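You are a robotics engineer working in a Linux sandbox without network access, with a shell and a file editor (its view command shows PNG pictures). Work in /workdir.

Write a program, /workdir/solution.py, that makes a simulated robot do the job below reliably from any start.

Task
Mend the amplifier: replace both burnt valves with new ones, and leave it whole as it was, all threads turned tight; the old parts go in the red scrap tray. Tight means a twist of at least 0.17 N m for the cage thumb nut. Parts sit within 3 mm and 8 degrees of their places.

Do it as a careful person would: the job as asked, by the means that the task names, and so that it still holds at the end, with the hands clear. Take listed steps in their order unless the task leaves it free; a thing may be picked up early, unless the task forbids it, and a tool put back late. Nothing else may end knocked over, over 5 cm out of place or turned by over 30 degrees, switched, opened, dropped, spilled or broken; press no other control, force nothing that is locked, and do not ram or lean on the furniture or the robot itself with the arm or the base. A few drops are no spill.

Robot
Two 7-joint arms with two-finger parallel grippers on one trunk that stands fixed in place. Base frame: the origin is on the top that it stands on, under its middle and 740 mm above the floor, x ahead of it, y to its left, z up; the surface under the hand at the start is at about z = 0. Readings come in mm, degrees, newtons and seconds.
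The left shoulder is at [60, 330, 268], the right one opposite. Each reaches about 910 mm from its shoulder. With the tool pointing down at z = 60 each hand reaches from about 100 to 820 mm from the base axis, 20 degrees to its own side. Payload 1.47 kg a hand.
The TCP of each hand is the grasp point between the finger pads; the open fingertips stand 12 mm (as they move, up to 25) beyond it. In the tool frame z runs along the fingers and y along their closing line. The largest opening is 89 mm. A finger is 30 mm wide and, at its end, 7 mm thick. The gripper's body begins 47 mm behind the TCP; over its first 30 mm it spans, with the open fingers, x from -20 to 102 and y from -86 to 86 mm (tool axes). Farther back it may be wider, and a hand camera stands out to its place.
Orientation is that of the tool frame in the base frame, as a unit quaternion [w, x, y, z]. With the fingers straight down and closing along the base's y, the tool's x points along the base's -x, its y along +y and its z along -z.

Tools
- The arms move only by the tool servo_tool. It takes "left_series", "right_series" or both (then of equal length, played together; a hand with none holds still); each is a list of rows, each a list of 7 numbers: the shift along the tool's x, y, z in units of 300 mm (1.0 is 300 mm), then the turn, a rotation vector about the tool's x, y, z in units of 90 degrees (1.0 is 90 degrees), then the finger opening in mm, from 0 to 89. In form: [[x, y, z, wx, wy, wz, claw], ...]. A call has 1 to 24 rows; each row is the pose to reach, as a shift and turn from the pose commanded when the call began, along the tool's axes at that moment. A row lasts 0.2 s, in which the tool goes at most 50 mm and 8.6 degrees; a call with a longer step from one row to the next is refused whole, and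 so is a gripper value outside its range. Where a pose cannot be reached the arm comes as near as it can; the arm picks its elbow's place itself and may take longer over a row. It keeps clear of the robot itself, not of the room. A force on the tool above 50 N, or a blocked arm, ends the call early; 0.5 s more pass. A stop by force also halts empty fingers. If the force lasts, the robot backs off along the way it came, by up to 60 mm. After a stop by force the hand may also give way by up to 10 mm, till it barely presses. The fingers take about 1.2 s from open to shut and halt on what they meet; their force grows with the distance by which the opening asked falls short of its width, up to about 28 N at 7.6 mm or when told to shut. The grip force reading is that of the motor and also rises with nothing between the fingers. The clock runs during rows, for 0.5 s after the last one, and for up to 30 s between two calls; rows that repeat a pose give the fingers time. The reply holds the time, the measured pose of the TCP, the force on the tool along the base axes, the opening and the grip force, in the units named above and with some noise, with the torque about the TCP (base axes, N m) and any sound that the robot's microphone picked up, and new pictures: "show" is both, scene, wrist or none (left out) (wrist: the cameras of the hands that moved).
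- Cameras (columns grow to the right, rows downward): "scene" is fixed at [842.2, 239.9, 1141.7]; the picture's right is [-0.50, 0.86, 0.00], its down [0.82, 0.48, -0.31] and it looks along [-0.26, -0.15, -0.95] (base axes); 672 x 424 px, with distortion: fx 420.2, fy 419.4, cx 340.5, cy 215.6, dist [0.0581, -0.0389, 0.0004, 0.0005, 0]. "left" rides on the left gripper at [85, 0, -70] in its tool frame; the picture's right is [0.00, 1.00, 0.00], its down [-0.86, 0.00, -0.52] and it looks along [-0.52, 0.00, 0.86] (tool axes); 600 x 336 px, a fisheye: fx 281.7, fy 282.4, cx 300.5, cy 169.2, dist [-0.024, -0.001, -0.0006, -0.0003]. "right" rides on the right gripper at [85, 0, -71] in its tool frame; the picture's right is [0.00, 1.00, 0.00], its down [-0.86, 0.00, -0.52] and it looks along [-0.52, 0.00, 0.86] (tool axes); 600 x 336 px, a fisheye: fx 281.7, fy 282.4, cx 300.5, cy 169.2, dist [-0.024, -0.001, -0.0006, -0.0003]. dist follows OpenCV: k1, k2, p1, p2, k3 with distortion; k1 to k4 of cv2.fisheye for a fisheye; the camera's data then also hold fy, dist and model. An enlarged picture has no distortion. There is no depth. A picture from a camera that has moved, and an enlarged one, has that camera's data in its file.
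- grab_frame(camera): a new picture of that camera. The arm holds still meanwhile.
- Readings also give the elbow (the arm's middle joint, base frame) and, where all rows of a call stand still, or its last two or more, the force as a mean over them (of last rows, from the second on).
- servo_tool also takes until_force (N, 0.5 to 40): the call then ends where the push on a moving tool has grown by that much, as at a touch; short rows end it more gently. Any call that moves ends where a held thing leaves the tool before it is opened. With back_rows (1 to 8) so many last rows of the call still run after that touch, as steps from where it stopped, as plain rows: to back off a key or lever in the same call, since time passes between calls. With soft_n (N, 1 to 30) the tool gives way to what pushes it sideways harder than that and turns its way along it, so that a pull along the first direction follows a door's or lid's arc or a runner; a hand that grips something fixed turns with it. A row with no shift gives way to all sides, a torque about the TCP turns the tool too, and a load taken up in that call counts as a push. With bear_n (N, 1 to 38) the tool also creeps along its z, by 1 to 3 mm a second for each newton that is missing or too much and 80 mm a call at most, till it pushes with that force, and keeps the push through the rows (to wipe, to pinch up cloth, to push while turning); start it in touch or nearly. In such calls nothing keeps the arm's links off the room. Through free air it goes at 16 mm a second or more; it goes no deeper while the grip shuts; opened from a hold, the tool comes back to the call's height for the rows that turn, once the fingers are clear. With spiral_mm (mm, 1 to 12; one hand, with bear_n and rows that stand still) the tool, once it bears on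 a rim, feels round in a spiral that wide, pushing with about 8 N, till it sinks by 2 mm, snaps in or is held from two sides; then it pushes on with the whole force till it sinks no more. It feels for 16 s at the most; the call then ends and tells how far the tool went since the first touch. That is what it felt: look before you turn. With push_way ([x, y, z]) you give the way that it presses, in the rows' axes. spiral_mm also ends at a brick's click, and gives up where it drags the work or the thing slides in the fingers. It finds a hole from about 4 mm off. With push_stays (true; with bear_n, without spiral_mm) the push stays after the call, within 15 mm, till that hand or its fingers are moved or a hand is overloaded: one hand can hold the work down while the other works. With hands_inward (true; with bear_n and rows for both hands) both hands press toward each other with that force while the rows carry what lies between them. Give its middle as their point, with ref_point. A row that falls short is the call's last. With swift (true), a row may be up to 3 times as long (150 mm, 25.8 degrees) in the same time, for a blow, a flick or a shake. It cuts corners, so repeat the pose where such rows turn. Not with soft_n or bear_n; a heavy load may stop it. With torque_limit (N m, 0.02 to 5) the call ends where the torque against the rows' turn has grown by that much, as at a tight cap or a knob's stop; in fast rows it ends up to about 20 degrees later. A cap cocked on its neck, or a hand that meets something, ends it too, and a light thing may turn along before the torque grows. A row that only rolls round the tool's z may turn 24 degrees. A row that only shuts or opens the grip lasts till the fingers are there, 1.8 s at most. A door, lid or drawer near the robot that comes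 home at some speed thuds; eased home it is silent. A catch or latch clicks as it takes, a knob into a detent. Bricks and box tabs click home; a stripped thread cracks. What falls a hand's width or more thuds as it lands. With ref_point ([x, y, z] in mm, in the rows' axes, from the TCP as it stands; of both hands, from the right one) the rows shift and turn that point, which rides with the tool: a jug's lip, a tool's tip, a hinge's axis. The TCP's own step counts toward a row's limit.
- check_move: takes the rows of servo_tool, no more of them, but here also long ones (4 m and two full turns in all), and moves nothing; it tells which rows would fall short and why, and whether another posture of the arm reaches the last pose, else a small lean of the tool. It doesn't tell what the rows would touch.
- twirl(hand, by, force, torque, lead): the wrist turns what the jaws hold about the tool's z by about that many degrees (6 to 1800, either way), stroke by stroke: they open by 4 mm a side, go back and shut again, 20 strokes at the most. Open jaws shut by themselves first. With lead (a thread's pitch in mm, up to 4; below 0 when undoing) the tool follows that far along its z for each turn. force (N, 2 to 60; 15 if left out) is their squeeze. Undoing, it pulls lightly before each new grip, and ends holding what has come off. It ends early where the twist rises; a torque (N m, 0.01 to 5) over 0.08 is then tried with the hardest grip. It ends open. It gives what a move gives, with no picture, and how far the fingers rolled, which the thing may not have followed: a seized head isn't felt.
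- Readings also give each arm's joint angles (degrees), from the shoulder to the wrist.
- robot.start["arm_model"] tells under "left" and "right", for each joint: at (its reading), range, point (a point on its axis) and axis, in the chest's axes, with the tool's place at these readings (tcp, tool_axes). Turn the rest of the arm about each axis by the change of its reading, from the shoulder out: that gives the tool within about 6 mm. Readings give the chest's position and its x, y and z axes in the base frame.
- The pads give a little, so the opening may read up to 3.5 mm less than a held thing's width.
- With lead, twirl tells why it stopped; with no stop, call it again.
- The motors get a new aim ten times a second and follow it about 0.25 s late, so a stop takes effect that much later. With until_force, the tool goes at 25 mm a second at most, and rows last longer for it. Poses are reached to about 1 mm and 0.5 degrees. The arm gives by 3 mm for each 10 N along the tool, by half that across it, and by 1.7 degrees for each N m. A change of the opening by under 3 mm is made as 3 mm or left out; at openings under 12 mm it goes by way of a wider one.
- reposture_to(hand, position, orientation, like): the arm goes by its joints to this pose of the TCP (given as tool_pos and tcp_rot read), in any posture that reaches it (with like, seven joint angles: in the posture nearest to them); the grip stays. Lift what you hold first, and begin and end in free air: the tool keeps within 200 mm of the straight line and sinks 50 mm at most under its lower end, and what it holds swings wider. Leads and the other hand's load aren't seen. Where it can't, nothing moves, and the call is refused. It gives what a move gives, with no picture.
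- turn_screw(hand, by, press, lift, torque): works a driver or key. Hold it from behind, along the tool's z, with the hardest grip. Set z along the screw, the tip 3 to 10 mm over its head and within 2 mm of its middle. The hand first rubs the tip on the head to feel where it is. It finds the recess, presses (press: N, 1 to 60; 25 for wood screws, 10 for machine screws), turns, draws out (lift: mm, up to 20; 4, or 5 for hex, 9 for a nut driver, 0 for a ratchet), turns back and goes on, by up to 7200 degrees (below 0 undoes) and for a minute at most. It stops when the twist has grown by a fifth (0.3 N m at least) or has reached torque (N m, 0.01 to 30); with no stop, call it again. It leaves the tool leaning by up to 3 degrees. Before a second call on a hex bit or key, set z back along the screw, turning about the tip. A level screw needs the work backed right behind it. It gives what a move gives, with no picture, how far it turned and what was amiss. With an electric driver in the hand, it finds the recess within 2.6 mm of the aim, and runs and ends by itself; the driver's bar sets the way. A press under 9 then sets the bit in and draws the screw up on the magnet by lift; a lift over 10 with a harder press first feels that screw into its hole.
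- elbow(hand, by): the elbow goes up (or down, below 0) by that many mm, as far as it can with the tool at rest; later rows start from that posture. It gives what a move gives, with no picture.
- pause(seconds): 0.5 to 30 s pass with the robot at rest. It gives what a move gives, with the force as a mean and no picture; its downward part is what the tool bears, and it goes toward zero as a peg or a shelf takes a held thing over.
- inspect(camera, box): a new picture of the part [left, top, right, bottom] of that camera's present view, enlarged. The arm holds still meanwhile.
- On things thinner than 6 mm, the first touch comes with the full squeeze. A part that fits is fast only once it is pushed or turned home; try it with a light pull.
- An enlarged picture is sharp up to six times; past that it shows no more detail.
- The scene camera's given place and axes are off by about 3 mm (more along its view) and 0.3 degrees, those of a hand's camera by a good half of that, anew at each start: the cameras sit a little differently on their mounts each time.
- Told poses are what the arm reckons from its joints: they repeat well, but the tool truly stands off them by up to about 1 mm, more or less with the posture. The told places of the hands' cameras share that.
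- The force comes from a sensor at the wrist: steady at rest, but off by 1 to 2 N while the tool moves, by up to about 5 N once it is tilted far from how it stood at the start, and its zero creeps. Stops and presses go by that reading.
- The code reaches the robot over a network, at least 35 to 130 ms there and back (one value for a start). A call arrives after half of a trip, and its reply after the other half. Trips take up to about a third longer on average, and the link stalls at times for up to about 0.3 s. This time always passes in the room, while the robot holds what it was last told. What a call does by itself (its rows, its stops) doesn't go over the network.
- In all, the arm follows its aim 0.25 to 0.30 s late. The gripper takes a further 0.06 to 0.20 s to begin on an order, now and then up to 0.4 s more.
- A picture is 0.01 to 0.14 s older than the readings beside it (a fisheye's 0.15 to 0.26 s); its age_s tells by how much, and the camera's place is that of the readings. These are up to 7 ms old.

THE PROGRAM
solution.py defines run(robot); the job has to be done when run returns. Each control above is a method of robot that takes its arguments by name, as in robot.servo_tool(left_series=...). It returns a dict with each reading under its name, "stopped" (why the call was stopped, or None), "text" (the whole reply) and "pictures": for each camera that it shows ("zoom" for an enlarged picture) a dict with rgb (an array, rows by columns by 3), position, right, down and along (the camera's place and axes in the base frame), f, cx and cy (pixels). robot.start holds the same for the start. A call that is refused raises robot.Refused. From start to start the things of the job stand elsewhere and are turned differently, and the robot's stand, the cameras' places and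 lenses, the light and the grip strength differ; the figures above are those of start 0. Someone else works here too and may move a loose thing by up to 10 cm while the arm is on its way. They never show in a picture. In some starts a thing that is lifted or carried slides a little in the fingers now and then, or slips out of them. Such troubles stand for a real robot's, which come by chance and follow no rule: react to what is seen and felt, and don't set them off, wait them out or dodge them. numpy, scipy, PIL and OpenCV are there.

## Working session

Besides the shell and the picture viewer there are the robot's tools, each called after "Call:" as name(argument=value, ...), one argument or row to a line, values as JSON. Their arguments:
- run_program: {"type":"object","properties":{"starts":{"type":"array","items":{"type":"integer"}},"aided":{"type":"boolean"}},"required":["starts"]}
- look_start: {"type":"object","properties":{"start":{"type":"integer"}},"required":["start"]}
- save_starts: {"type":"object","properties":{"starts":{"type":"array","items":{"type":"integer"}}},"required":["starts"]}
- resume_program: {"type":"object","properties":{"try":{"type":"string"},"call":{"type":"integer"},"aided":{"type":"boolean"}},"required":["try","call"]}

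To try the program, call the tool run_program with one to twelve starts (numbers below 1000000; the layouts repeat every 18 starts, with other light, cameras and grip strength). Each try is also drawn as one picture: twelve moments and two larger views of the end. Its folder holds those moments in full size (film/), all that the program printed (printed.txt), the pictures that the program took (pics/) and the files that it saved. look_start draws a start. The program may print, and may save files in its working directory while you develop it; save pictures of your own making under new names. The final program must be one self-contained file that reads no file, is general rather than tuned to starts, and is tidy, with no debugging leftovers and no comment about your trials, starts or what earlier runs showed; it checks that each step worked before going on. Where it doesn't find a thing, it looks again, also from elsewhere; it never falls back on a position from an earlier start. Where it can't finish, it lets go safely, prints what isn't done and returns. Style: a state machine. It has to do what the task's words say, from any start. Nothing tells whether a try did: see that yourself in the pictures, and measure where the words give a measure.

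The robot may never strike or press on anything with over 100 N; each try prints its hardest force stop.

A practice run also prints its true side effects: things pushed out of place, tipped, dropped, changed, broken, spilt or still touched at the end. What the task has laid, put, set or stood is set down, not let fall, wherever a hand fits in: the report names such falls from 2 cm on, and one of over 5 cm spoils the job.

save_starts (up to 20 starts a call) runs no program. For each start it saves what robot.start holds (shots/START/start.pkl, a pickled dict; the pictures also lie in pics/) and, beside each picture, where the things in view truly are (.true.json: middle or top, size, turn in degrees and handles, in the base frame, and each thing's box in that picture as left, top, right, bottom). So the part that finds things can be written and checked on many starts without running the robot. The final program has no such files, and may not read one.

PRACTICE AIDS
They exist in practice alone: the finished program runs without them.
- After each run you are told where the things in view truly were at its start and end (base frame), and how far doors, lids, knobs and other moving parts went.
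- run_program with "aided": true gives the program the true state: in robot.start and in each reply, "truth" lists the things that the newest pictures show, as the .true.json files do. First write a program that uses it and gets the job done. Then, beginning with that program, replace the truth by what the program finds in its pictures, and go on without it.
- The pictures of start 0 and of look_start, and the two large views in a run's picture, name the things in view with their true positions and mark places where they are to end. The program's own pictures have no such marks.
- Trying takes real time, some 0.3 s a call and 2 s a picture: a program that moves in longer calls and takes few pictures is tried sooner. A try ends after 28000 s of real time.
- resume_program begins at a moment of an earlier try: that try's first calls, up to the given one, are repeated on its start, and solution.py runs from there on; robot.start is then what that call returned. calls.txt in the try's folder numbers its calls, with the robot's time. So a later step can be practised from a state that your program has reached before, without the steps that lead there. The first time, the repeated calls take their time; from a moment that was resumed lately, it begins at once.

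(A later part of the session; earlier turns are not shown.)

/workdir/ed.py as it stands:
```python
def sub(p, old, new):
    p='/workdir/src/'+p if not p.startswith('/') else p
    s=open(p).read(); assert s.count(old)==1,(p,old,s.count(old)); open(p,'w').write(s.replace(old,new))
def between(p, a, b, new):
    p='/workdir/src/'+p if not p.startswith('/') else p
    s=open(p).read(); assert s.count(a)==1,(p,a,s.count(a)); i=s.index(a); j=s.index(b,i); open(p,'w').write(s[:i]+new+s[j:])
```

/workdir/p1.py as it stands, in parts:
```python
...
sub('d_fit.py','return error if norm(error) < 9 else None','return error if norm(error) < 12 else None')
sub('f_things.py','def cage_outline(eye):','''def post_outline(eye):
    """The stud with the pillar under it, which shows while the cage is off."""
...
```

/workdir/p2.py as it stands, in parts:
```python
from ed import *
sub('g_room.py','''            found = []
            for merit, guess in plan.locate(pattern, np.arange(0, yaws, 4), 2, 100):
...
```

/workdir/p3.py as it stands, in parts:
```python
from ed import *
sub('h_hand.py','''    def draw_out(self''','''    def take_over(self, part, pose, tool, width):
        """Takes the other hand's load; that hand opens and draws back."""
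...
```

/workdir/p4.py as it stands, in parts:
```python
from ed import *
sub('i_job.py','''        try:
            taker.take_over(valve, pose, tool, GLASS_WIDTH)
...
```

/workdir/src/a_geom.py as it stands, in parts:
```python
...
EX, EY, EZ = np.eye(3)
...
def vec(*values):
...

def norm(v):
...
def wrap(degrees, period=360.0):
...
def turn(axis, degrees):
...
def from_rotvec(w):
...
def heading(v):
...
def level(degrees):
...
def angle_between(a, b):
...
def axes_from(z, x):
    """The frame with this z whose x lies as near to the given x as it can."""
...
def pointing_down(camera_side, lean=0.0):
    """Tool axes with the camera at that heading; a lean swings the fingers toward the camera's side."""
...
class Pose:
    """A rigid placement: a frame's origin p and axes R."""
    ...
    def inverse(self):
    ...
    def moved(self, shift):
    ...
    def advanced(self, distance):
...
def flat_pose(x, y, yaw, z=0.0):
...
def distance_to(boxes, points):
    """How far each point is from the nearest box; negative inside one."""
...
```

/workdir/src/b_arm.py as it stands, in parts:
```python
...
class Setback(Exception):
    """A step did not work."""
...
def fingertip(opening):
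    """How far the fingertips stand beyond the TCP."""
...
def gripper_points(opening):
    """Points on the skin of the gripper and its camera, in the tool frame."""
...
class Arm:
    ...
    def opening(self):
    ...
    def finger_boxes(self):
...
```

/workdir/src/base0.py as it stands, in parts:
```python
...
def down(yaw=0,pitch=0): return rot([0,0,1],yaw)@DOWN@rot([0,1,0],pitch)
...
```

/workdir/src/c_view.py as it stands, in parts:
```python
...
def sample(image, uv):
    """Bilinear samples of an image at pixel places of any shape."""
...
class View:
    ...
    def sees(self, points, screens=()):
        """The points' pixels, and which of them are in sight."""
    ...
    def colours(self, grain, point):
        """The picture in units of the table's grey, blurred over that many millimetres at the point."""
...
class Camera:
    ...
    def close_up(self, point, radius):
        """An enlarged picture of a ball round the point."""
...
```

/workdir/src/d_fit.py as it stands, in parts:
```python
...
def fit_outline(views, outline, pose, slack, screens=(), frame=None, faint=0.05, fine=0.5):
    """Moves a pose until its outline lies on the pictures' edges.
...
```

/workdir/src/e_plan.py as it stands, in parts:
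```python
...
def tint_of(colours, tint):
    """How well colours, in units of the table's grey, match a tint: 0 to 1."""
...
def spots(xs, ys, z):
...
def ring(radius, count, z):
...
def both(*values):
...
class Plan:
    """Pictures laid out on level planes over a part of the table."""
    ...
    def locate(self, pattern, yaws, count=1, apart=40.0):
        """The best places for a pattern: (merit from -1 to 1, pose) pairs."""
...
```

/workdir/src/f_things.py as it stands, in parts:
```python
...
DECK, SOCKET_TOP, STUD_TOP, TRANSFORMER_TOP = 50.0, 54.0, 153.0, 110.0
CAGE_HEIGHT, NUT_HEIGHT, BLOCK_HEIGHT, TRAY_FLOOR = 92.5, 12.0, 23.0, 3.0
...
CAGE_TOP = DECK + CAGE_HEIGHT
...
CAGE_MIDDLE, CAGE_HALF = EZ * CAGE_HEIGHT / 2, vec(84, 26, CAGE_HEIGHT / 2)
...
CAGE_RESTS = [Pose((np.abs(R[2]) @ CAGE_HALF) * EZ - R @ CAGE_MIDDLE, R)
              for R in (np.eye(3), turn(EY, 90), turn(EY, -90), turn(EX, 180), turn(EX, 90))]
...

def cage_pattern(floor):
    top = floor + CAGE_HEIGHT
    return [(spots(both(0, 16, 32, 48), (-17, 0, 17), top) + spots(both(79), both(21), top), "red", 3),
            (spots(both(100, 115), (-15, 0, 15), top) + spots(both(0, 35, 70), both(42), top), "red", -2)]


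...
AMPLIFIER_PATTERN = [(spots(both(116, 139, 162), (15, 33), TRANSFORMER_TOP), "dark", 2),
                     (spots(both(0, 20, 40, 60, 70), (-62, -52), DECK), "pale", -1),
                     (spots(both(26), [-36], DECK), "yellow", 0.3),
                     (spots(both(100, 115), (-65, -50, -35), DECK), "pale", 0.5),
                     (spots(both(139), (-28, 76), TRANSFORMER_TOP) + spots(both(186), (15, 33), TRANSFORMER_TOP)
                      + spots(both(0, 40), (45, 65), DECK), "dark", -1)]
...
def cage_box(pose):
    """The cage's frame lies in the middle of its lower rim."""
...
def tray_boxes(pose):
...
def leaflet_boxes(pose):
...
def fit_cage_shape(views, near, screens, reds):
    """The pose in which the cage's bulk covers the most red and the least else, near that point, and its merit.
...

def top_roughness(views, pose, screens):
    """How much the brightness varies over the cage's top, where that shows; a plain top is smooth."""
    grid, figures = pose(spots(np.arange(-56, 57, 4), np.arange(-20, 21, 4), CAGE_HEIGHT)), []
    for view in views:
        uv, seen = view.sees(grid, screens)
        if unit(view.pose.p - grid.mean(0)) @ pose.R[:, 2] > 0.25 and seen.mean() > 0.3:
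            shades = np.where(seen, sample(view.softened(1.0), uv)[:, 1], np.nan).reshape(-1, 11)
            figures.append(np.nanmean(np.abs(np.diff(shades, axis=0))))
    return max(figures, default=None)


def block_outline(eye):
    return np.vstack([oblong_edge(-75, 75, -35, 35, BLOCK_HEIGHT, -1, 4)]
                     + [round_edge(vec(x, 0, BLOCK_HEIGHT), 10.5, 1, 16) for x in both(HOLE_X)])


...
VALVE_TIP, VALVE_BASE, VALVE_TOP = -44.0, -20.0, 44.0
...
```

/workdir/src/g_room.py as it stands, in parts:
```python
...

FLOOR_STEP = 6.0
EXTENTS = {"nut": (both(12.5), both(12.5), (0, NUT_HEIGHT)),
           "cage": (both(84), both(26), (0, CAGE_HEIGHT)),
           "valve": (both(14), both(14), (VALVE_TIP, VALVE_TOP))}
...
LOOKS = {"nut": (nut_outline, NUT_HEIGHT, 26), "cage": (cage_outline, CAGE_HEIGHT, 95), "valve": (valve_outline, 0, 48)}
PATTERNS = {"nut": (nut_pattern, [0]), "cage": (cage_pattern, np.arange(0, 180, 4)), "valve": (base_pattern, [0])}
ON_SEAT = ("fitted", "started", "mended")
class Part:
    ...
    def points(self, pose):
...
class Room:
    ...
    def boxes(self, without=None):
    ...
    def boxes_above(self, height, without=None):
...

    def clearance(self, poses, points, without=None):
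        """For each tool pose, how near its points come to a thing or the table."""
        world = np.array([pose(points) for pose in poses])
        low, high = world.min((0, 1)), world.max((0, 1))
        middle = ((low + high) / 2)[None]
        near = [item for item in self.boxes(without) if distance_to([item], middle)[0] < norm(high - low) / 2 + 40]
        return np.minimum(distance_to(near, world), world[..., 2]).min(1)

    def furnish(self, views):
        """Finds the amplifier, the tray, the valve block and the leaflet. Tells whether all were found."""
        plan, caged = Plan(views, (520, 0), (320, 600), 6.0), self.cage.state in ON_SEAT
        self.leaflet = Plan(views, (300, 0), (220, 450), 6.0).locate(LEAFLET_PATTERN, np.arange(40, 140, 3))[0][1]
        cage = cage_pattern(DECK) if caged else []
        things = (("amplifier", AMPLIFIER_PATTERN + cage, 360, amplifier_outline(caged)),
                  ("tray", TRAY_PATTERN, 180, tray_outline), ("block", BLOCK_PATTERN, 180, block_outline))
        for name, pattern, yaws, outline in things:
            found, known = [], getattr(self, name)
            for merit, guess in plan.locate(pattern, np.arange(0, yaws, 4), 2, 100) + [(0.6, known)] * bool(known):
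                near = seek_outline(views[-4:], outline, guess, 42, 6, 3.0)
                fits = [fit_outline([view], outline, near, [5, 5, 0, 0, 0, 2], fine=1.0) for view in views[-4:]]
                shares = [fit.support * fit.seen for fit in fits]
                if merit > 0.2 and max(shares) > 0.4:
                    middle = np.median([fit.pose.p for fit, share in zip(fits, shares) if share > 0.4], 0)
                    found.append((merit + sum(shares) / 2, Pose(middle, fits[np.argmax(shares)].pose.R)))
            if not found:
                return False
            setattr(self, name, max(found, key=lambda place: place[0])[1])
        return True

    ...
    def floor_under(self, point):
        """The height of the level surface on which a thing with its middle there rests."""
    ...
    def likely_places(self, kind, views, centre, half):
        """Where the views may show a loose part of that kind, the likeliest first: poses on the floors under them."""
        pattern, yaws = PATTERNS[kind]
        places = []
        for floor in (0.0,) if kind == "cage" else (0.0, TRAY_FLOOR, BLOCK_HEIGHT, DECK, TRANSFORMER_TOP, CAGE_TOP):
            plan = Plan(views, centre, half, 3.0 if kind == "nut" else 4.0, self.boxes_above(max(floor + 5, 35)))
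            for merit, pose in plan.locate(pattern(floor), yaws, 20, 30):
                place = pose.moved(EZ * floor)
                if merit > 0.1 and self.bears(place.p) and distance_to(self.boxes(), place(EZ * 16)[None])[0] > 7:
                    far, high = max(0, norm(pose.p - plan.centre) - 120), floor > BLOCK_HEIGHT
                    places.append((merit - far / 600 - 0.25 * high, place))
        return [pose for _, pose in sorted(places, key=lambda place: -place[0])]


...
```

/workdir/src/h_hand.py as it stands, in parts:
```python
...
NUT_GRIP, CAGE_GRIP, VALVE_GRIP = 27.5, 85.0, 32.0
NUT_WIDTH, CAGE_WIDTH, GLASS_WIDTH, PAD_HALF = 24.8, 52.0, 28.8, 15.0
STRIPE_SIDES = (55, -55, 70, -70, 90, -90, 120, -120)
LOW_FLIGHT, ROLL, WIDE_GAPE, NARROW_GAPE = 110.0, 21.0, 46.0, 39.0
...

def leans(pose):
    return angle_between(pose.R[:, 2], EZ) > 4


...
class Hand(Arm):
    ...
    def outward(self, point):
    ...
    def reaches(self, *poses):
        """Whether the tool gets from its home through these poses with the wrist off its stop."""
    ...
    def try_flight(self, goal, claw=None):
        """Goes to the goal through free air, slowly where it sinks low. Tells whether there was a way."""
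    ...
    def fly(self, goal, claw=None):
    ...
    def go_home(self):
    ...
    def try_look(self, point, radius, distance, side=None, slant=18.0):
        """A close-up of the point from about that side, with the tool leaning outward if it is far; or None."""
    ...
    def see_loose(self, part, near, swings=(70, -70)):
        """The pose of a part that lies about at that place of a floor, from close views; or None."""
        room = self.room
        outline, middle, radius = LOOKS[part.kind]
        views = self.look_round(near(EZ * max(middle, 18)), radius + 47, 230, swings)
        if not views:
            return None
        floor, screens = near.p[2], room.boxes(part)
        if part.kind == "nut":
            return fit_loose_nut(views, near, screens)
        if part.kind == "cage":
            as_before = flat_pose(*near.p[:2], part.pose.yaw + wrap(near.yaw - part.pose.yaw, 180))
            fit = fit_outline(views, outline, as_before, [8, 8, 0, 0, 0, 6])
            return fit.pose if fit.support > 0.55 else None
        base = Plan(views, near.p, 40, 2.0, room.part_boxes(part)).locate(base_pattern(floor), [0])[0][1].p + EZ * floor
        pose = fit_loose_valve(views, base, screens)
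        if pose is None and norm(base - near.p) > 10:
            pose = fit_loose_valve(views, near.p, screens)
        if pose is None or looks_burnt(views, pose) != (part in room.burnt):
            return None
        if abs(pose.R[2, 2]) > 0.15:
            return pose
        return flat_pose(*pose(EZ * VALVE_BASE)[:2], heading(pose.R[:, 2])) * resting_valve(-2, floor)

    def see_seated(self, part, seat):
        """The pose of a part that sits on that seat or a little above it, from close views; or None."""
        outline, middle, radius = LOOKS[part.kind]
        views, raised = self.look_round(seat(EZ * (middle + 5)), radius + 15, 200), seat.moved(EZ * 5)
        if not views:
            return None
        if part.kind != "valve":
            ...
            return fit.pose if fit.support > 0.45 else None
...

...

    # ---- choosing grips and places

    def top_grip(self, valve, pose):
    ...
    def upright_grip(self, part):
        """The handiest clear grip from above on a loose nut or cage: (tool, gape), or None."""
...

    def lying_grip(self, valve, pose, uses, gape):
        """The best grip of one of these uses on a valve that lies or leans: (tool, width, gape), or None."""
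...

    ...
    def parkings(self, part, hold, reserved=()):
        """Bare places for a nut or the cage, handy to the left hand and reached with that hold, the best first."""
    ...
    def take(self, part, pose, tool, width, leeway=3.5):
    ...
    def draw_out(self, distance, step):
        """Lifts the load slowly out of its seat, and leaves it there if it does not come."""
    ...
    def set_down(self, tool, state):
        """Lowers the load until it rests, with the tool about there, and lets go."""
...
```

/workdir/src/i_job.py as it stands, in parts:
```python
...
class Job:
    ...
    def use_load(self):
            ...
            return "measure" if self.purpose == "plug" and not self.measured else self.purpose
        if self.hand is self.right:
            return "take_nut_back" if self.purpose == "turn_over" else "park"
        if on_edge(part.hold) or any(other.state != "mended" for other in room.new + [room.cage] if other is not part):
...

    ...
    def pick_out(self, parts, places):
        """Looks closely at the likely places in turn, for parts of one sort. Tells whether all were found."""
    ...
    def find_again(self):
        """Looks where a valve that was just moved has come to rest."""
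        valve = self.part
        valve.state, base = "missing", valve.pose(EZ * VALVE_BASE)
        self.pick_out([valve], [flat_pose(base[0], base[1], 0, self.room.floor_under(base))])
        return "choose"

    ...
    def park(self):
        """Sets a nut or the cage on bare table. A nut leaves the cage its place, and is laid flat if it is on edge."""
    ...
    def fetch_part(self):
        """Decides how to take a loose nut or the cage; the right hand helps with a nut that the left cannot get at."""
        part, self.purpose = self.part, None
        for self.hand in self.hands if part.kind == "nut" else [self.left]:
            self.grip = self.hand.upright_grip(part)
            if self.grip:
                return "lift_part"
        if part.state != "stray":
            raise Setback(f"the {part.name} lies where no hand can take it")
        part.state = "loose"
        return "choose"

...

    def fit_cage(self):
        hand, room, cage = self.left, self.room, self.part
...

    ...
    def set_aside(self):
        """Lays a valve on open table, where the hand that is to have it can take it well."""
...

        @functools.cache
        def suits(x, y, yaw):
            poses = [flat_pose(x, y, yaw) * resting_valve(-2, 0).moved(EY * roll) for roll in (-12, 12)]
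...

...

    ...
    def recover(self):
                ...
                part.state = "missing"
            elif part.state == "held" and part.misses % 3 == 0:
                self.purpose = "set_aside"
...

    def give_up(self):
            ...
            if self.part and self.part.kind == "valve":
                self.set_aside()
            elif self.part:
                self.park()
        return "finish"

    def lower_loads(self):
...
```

View /workdir/v/b7.png

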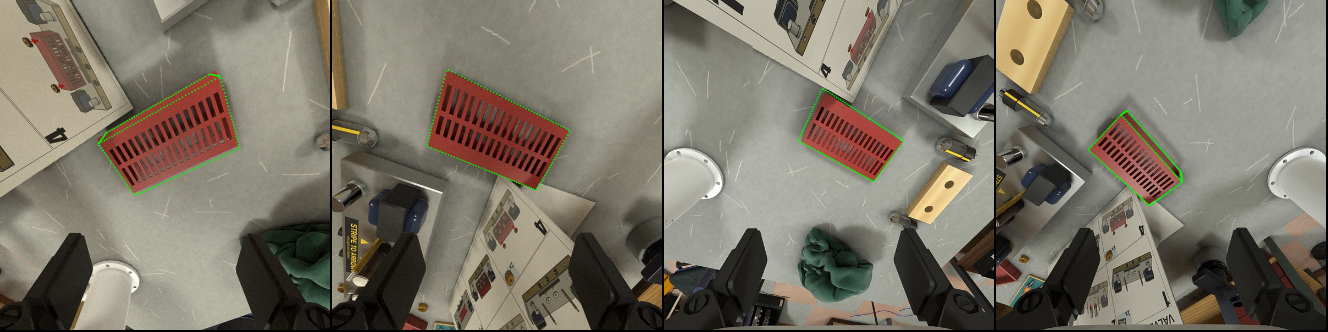

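```bash
cd /workdir; export OMP_NUM_THREADS=1; python3 - <<'E'
from ed import *
# --- things
sub('f_things.py','''def cage_pattern(floor):
    top = floor + CAGE_HEIGHT
    return [(spots(both(0, 16, 32, 48), (-17, 0, 17), top) + spots(both(79), both(21), top), "red", 3),
            (spots(both(100, 115), (-15, 0, 15), top) + spots(both(0, 35, 70), both(42), top), "red", -2)]
''','''CAGE_PATTERN = [(spots(both(0, 16, 32, 48), (-17, 0, 17), CAGE_TOP) + spots(both(79), both(21), CAGE_TOP), "red", 3),
                (spots(both(100, 115), (-15, 0, 15), CAGE_TOP) + spots(both(0, 35, 70), both(42), CAGE_TOP), "red", -2)]


def bulk_pattern(floor):
    """The cage, however it lies."""
    return [(ring(0, 1, floor + 45) + ring(18, 6, floor + 45) + ring(34, 10, floor + 45), "red", 1)]
''')
sub('f_things.py','''def top_roughness(views, pose, screens):
    """How much the brightness varies over the cage's top, where that shows; a plain top is smooth."""''','''def levelled(pose):
    """The cage's pose laid flat on the table, if it is nearly so; or None."""
    up = pose.R[:, np.abs(pose.R[2]).argmax()]
    up = up * np.sign(up[2])
    R = from_rotvec(np.degrees(np.cross(up, EZ))) @ pose.R
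    middle = vec(*pose(CAGE_MIDDLE)[:2], np.abs(R[2]) @ CAGE_HALF)
    flat = angle_between(up, EZ) < 6 and norm(middle - pose(CAGE_MIDDLE)) < 7
    return Pose(middle - R @ CAGE_MIDDLE, R) if flat else None


def top_roughness(views, pose, screens):
    """How much the brightness varies over the cage's top: little if that is its plain top, much if it is its mouth."""''')
sub('f_things.py','max(figures, default=None)','max(figures, default=0.035)')
sub('f_things.py','''def block_outline(eye):''','''def fit_loose_cage(views, pose, before, screens):
    """Refines a pose of the cage's bulk, with the right face for its top and its x as before; or returns None."""
    flat = levelled(pose)
    pose, slack = flat or pose, [4, 4, 0, 0, 0, 3] if flat else [4, 4, 4, 3, 3, 3]
    fit = fit_outline(views, cage_edges, pose, slack, screens, Pose(pose(CAGE_MIDDLE), np.eye(3)), fine=0.8)
    if fit.support < 0.4:
        return None
    pose = min(fit.pose, fit.pose * CAGE_RESTS[3], key=lambda pose: top_roughness(views, pose, screens))
    return pose if pose.R[:, 0] @ before.R[:, 0] >= 0 else pose * flat_pose(0, 0, 180)


def block_outline(eye):''')
# --- room
sub('g_room.py','''PATTERNS = {"nut": (nut_pattern, [0]), "cage": (cage_pattern, np.arange(0, 180, 4)), "valve": (base_pattern, [0])}''',
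 '''PATTERNS = {"nut": nut_pattern, "cage": bulk_pattern, "valve": base_pattern}''')
sub('g_room.py','''        cage = cage_pattern(DECK) if caged else []
        things = (("amplifier", AMPLIFIER_PATTERN + cage, 360,''','''        things = (("amplifier", AMPLIFIER_PATTERN + CAGE_PATTERN * caged, 360,''')
sub('g_room.py','''        pattern, yaws = PATTERNS[kind]
        places = []
        for floor in (0.0,) if kind == "cage" else (0.0, TRAY_FLOOR, BLOCK_HEIGHT, DECK, TRANSFORMER_TOP, CAGE_TOP):
            plan = Plan(views, centre, half, 3.0 if kind == "nut" else 4.0, self.boxes_above(max(floor + 5, 35)))
            for merit, pose in plan.locate(pattern(floor), yaws, 20, 30):''','''        places, is_cage = [], kind == "cage"
        for floor in (0.0, DECK) if is_cage else (0.0, TRAY_FLOOR, BLOCK_HEIGHT, DECK, TRANSFORMER_TOP, CAGE_TOP):
            hidden = self.red_boxes() if is_cage else self.boxes_above(max(floor + 5, 35))
            plan = Plan(views, centre, half, 3.0 if kind == "nut" else 4.0, hidden)
            for merit, pose in plan.locate(PATTERNS[kind](floor), [0], 20, 30):''')
sub('g_room.py','''    def clearance(self''','''    def red_boxes(self):
        return tray_boxes(self.tray) + leaflet_boxes(self.leaflet)[:1]

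    def clearance(self''')
s=open('src/g_room.py').read().rstrip('\n')+'''


def cage_grips():
    """Ways to take the cage however it lies: (cost, tool pose in its frame, width).

    Across its width where that is free; else by an end wall, with one finger in its mouth."""
    places = spots(both(35, 70) + [0], [0], 8) + spots(both(35, 70) + [0], [0], CAGE_HEIGHT - 8)
    places += [(x, 0, z) for x in both(76) for z in (25, 46, 68)]
    grips, bulk, skin = [], [cage_box(flat_pose(0, 0, 0))], gripper_points(CAGE_WIDTH + 20)
    for place, pitch, side in itertools.product(places, range(0, 360, 15), (0, 180)):
        tool = Pose(place, turn(EY, pitch) @ pointing_down(side))
        if distance_to(bulk, np.vstack([tool(skin), tool(EZ * -47)])).min() > 6 > distance_to(bulk, tool(EZ * 30)[None]):
            grips.append((norm(tool.p - CAGE_MIDDLE) / 20, tool, CAGE_WIDTH))
    for end, flank, slope, side in itertools.product((-1, 1), (-1, 1), (35, 45, 55, 65), (1, -1)):
        cos, sin = level(slope)[:2]
        height = 6 + PAD_HALF * cos
        tips = vec(83 * end, flank * (height - 26), ((50 - height) * cos - PAD_HALF - 3) / sin)
        axes = axes_from(vec(0, -flank * sin, cos), side * vec(0, flank * cos, sin))
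        grips.append((6 + slope / 8, Pose(tips, axes).advanced(-fingertip(CAGE_WALL)), CAGE_WALL))
    return grips
'''
open('src/g_room.py','w').write(s+'\n\n')
sub('h_hand.py','NUT_WIDTH, CAGE_WIDTH, GLASS_WIDTH, PAD_HALF = 24.8, 52.0, 28.8, 15.0\n','')
sub('g_room.py','FLOOR_STEP = 6.0\n','FLOOR_STEP = 6.0\nNUT_WIDTH, CAGE_WIDTH, CAGE_WALL, GLASS_WIDTH, PAD_HALF = 24.8, 52.0, 2.0, 28.8, 15.0\n')
# --- hand
sub('h_hand.py','''def leans(pose):''','''def can_rest(tool, width):
    """Whether a tool with that pose over a place on the table points down or level and keeps off the table."""
    return tool.R[2, 2] < 0.1 and tool(gripper_points(width + 14))[:, 2].min() > 8


def leans(pose):''')
sub('h_hand.py','''            as_before = flat_pose(*near.p[:2], part.pose.yaw + wrap(near.yaw - part.pose.yaw, 180))
            fit = fit_outline(views, outline, as_before, [8, 8, 0, 0, 0, 6])
            return fit.pose if fit.support > 0.55 else None
''','''            return self.see_loose_cage(views, near(EZ * 40))
''')
sub('h_hand.py','''    def see_seated(self''','''    def see_loose_cage(self, views, middle):
        """The cage's pose from these views and from slanting ones across its corners; or None."""
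        cage, reds = self.room.cage, self.room.red_boxes()
        screens = self.room.boxes(cage)
        pose, merit = fit_cage_shape(views, middle, screens, reds)
        if merit < 0.4:
            return None
        middle, corner = pose(CAGE_MIDDLE), heading(pose.R[:, np.abs(pose.R[2]).argmin()]) + 45
        sides = sorted(wrap(corner + quarter - self.outward(middle)) for quarter in range(0, 360, 90))
        slanting = [self.try_look(middle, 130, 300, self.outward(middle) + side, 36) for side in sides]
        views = views + [view for view in slanting if view]
        return fit_loose_cage(views, fit_cage_shape(views, middle, screens, reds)[0], cage.pose, screens)

    def see_seated(self''')
sub('h_hand.py','''    # ---- choosing grips and places
''','''    def check_cage(self):
        """Looks whether the cage is in the hand; held by a wall, it does not show in the opening."""
        cage = self.load
        middle = (self.pose * cage.hold)(CAGE_MIDDLE)
        view = self.camera.close_up(middle, 100)
        view.screens = self.finger_boxes()
        uv, seen = view.sees(middle + 0.7 * (cage.points(self.pose * cage.hold) - middle))
        if np.sum(tint_of(sample(view.colours(3.0, middle), uv[seen]), "red") > 0.3) < 0.4 * seen.sum():
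            cage.state, self.load = "missing", None
            raise Setback(f"the cage is not in the {self.side} hand")

    # ---- choosing grips and places
''')
sub('h_hand.py','''    def lying_grip(self''','''    def righting_grip(self, pose, rests):
        """A clear grip on the cage in that pose, with which it can be set down in one of these ways; or None."""
        room, ranks = self.room, []
        for (cost, grip, width), rest in itertools.product(cage_grips(), rests):
            tool, resting = pose * grip, rest * grip
            if tool.R[2, 2] < -0.4 and can_rest(resting, width):
                ranks.append((cost + sum(angle_between(at.R[:, 2], -EZ) / 40 for at in (tool, resting)) ** 2
                              + abs(wrap(tool.yaw - self.outward(tool.p))) / 120, len(ranks), tool, width))
        for _, _, tool, width in sorted(ranks):
            way = [tool.advanced(-back) for back in (60, 30, 0)]
            if room.clearance(way, gripper_points(width + 20), room.cage).min() > 3 and self.reaches(way[0], tool):
                return tool, width
        return None

    def lying_grip(self''')
sub('g_room.py','def cage_grips():','@functools.cache\ndef cage_grips():')
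# --- job
sub('i_job.py','''        if self.hand is self.right:
            return "take_nut_back"''','''        if self.purpose == "right_cage":
            return "stand_cage"
        if self.hand is self.right:
            return "take_nut_back"''')
sub('i_job.py','''        """Looks where a valve that was just moved has come to rest."""
        valve = self.part
        valve.state, base = "missing", valve.pose(EZ * VALVE_BASE)
        self.pick_out([valve], [flat_pose(base[0], base[1], 0, self.room.floor_under(base))])''','''        """Looks where a valve or the cage that was just moved has come to rest."""
        part = self.part
        part.state, base = "missing", part.pose(CAGE_MIDDLE if part.kind == "cage" else EZ * VALVE_BASE)
        self.pick_out([part], [flat_pose(base[0], base[1], 0, self.room.floor_under(base))])''')
sub('i_job.py','''        part, self.purpose = self.part, None
        for self.hand in self.hands if part.kind == "nut" else [self.left]:
            self.grip = self.hand.upright_grip(part)
            if self.grip:
                return "lift_part"
''','''        part, self.purpose = self.part, None
        if part.kind == "cage":
            self.hand, self.grip = self.left, not leans(part.pose) and self.left.upright_grip(part)
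            return "lift_part" if self.grip else "right_cage"
        for self.hand in self.hands:
            self.grip = self.hand.upright_grip(part)
            if self.grip:
                return "lift_part"
''')
sub('i_job.py','''    def fit_cage(self):''','''    def right_cage(self):
        """Takes a cage that has tumbled so that it can be stood upright, else on end, else upside down."""
        cage = self.part
        for rests, self.hand in itertools.product((CAGE_RESTS[:1], CAGE_RESTS[1:3], CAGE_RESTS[3:4]), self.hands):
            grip = self.visits["right_cage"] < 12 and self.hand.righting_grip(cage.pose, rests)
            if grip:
                break
        else:
            raise Setback("the cage lies where no hand can take it")
        hand, (tool, width) = self.hand, grip
        hand.other.go_home()
        hand.fly(tool.advanced(-60), width + 20)
        hand.take(cage, cage.pose, tool, width)
        self.purpose = "right_cage"
        hand.draw_out(50, 8)
        return "choose"

    def stand_cage(self):
        """Sets the cage down as near to upright as the grip allows, where it can be righted further."""
        hand, room, cage = self.hand, self.room, self.part
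        hand.check_cage()
        for rest, better in zip(CAGE_RESTS, ([], CAGE_RESTS[:1], CAGE_RESTS[:1], CAGE_RESTS[1:3])):
            hold = cage.hold * rest.inverse()
            for place in itertools.islice(hand.parkings(cage, hold), 80 * can_rest(hold.inverse(), cage.width)):
                tool = place * hold.inverse()
                if (room.clearance([tool.advanced(-45)], gripper_points(cage.width + 14))[0] > 8
                        and (not better or any(taker.righting_grip(place * rest, better) for taker in self.hands))
                        and hand.try_flight(tool.moved(EZ * 30))):
                    hand.set_down(tool, "loose")
                    self.purpose = None
                    hand.go_home()
                    return "find_again"
        hand.go_home()
        raise Setback("there is no room on the table for the cage")

    def fit_cage(self):''')
sub('i_job.py','''            elif part.state == "held" and part.misses % 3 == 0:''','''            elif part.state == "held" and part.kind == "valve" and part.misses % 3 == 0:''')
sub('i_job.py','''                self.set_aside()
            elif self.part:
                self.park()''','''                self.set_aside()
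            elif self.part and self.purpose == "right_cage":
                self.stand_cage()
            elif self.part:
                self.park()''')
E
grep -n "purpose" src/i_job.py; grep -n "cage_pattern" src/*.py mock.py lab.py; cat mock.py | cut -c1-260
```

```text
26:        self.hand = self.part = self.socket = self.purpose = self.grip = self.stroke = None
71:            return "measure" if self.purpose == "plug" and not self.measured else self.purpose
72:        if self.purpose == "right_cage":
75:            return "take_nut_back" if self.purpose == "turn_over" else "park"
324:        part, self.purpose = self.part, None
368:        self.purpose = "right_cage"
384:                    self.purpose = None
451:        self.purpose = "turn_over"
565:        self.purpose = "plug" if self.socket else "set_aside"
577:        for self.hand, uses, self.purpose in ways:
664:        self.purpose = "plug" if self.socket else "set_aside"
691:            self.purpose = "set_aside"
737:                self.purpose = "set_aside"
748:            elif self.part and self.purpose == "right_cage":
"""Kinematic dry run: no physics, fits succeed at their guess."""
import sys
import lab
from lab import *
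G=vars(lab)
class Mock:
    def __init__(s,n):
        s.start,s.V,s.T=start(n); s.now=dict(s.start); s.t=0; s.width={'left':0,'right':0}; s.calls=0
        arms=arms_of(s.start); s.chain={h:a.chain for h,a in arms.items()}; s.aim={h:a.pose for h,a in arms.items()}; s.worst=[]
    def servo_tool(s,**k):
        h='left' if 'left_series' in k else 'right'; base=s.aim[h]; j=np.array(s.now[h+'_joint angles']); last=np.zeros(7); s.calls+=1
        assert 1<=len(k[h+'_series'])<=24
        for r in k[h+'_series']:
            r=np.array(r); f=3 if k.get('swift') else 1
            d=norm(r[:3]-last[:3])*300; a=norm(rotvec(from_rotvec(last[3:6]*90).T@from_rotvec(r[3:6]*90)))
            pure=d<1e-3 and norm(r[3:5]-last[3:5])<1e-4
            assert d<=50*f and a<=(24 if pure and f==1 else 8.6*f),(d,a,k.keys()); last=r
            assert 0<=r[6]<=89
            p=base*Pose(r[:3]*300,from_rotvec(r[3:6]*90)); q=s.chain[h].solve(p,j,0.5)
            if q is None or abs(q[6])>178: s.worst.append((s.calls,h,p.p.round()))
            if q is not None: j=q
            s.t+=0.2
        s.aim[h]=p; x,y,z,w=Rotation.from_matrix(p.R).as_quat(); s.t+=.6
        if r[6]>s.width[h]: s.width[h]=0
        s.now.update({h+'_tool_pos':list(p.p),h+'_tcp_rot':[w,x,y,z],h+'_joint angles':list(j),h+'_opening':max(r[6],s.width[h]),'time_s':s.t})
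        tight='torque_limit' in k and JOB.part.rise<0.9
        s.now[h+'_wrist_torque']=[0,0,-.3*tight]
        return dict(s.now,stopped='torque' if tight else None,text='heard: snap' if 'until_force' not in k and JOB.part in JOB.room.new and p.p[2]<117 else '')
    def reposture_to(s,hand,position,orientation,like):
        json.dumps([position,orientation,like]); s.reps=getattr(s,'reps',0)+1
        s.now[hand+'_joint angles']=list(s.chain[hand].solve(s.aim[hand],like,upright=True)); s.t+=2; return dict(s.now,text='',stopped=None)
    def inspect(s,camera,box): return dict(s.now,text='',pictures={'zoom':s.start['pictures'][camera]})
    def grab_frame(s,camera): return dict(s.now,text='',pictures={camera:s.start['pictures'][camera]})
real_fit=fit_outline
G['fit_outline']=lambda views,outline,pose,*a,**k: Fit(pose,0.8,1.0)
G['seek_outline']=lambda views,outline,pose,*a: pose
G['mount_error']=lambda *a: vec(.01,0,0)
G['stripe_turned']=lambda v,p,s: (p*flat_pose(0,0,-90 if abs(p.R[2,2])>.9 else np.random.uniform(-180,180)),.3)
_take=Hand.close_on
def take(self,part,tool,width,leeway=3.5):
    self.link.robot.width[self.side]=0; self._w=width; g=self.grip
    def grip(c,rest=0): self.link.robot.width[self.side]=width; return g(c,rest)
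    self.grip=grip; _take(self,part,tool,width,leeway); del self.grip
Hand.close_on=take
_grip=Arm.play
def play(self,steps,**k):
    if steps and steps[-1][1]<11.5: self.link.robot.width[self.side]=24.8
    return _grip(self,steps,**k)
Hand.play=play
def feel(self,goal,force,step=5):
    who=sys._getframe(1).f_code.co_name
    up={'set_down':10,'roll_away':4,'lower_onto':4+(6 if self.load and self.load.kind=='nut' else 0)}.get(who,0)
    self.go(goal.moved(EZ*up),step=5); return up>0
Hand.feel=feel
_furn=Room.furnish; _map=Room.map_floor
def furnish(self,views):
    T=JOB.link.robot.T; V=list(JOB.link.robot.V.values()); _furn(self,V)
    c=tr(T,'valve cage')[0]; self.amplifier=flat_pose(*c['centre'][:2],c['yaw']); return True
Room.furnish=furnish; Room.map_floor=lambda self,v:_map(self,list(JOB.link.robot.V.values()))
def search_block(self):
    self.left.go_home(); self.right.look(self.room.block.p,300,400,100); self.right.calibrate(block_outline,self.room.block,23,130,240)
    for v,t in zip(self.room.new,tr(self.link.robot.T,'new valve')):
        c=np.array(t['centre'],float)
        if t['tilt']==0: v.state,v.pose='standing',flat_pose(*c[:2],t['yaw'],54)
        else:
            v.state='loose'; slope=90-t['tilt'] if t['tilt']<80 else -2
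            ps=[Pose(c,(flat_pose(0,0,t['yaw']+a)*resting_valve(slope,0)).R) for a in (FLIP*90,0,180,45,135,125)]
            v.pose=next((p for p in ps if distance_to(self.room.boxes(v),p(np.outer([-28,0,28],EZ))).min()>11),ps[0])
    return 'choose'
Job.search_block=search_block
def see_loose(self,part,near,swings):
    assert len(self.look_round(near(EZ*18),95,230,swings))==2; return part.pose
Hand.see_loose=see_loose
Job.check_tray=lambda self:(self.see_tray(),'choose')[1]
Mock.Refused=type('Refused',(Exception,),{})
FLIP=1
if __name__=='__main__':
  for n in [int(a) for a in sys.argv[1:]]:
    t0=time.time(); np.random.seed(n); FLIP=1 if n<18 else -1; robot=Mock(n); JOB=job=Job(robot); state='survey'; seq=[]
    while state:
        t1=time.time()
        if state not in('choose','use_load'): seq.append(state)
        if state=='fetch_part': seq[-1]+=str(job.part.pose.p[:2].round().astype(int).tolist())
        state=job.step(state)
        if time.time()-t1>8: seq[-1]+=f'<{time.time()-t1:.0f}s>'
        if job.setbacks: print([(v.state,v.pose.p.round(),v.pose.R[:,2].round(2)) for v in job.room.new if v.pose], job.room.block.p, job.room.block.yaw); break
    print(n,'OK' if not job.setbacks else 'FAIL',f'sim {robot.t:.0f}s calls {robot.calls}+{getattr(robot,"reps",0)} cpu {time.time()-t0:.0f}s',' '.join(s for s in seq if '<' in s or '[' in s or s in('set_aside','roll_away')),seq[-1],robot.worst[:2],flush=True)
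```

```bash
cd /workdir && ls && wc -l src/*.py && cat mk.sh mocks.sh && nproc
```

```text
__pycache__
cpk.py
dbg.py
ed.py
lab.py
m1.py
m2.py
m3.py
m4.py
m5.py
m6.py
m7.py
m8.py
m_a.txt
m_b.txt
mk.sh
mock.py
mocks.sh
mont.py
old
p1.py
p2.py
p3.py
p4.py
pics
pk.py
runs
shots
solution.py
src
start0
sumtruth.py
t1.py
t10.py
t11.py
t12.py
t13.py
t14.py
t15.py
t16.py
t17.py
t18.py
t19.py
t2.py
t20.py
t21.py
t22.py
t23.py
t24.py
t25.py
t26.py
t27.py
t28.py
t29.py
t3.py
t30.py
t31.py
t32.py
t33.py
t34.py
t35.py
t36.py
t37.py
t38.py
t39.py
t4.py
t40.py
t41.py
t42.py
t43.py
t44.py
t45.py
t46.py
t47.py
t48.py
t49.py
t5.py
t50.py
t51.py
t52.py
t53.py
t54.py
t55.py
t6.py
t7.py
t8.py
t9.py
ts.sh
tt.sh
tv.sh
v
   147 src/a_geom.py
   251 src/b_arm.py
    70 src/base0.py
   136 src/c_view.py
   200 src/d_fit.py
    91 src/dev.py
    19 src/e1.py
     1 src/e10.py
     3 src/e11.py
     3 src/e12.py
    29 src/e13.py
     4 src/e14.py
    23 src/e15.py
    27 src/e16.py
    17 src/e17.py
    10 src/e18.py
    33 src/e19.py
    22 src/e2.py
     5 src/e20.py
    18 src/e21.py
    31 src/e3.py
    25 src/e4.py
    57 src/e5.py
    39 src/e6.py
    25 src/e7.py
    17 src/e8.py
    32 src/e9.py
    79 src/e_plan.py
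   342 src/f_things.py
   193 src/g_room.py
   612 src/h_hand.py
   775 src/i_job.py
  3336 total
#!/bin/bash
# mk.sh name... : solution.py = library + named parts
cd /workdir/src; cat [a-z]_*.py $(for n in "$@"; do echo $n.py; done) > ../solution.py; python3 -m py_compile ../solution.py
#!/bin/bash
cd /workdir; python3 mock.py $(seq 0 17) > m_a.txt 2>&1 & 
cd /workdir; python3 mock.py $(seq 18 35) > m_b.txt 2>&1; wait
cat m_a.txt m_b.txt | grep -v "is mended" | grep -v "OK.*report \[\]$" | cut -c1-250; echo "ok: $(cat m_a.txt m_b.txt | grep -c 'OK.*report \[\]$')"; grep -h "set_aside\|<" m_a.txt m_b.txt | cut -c1-90
2
```

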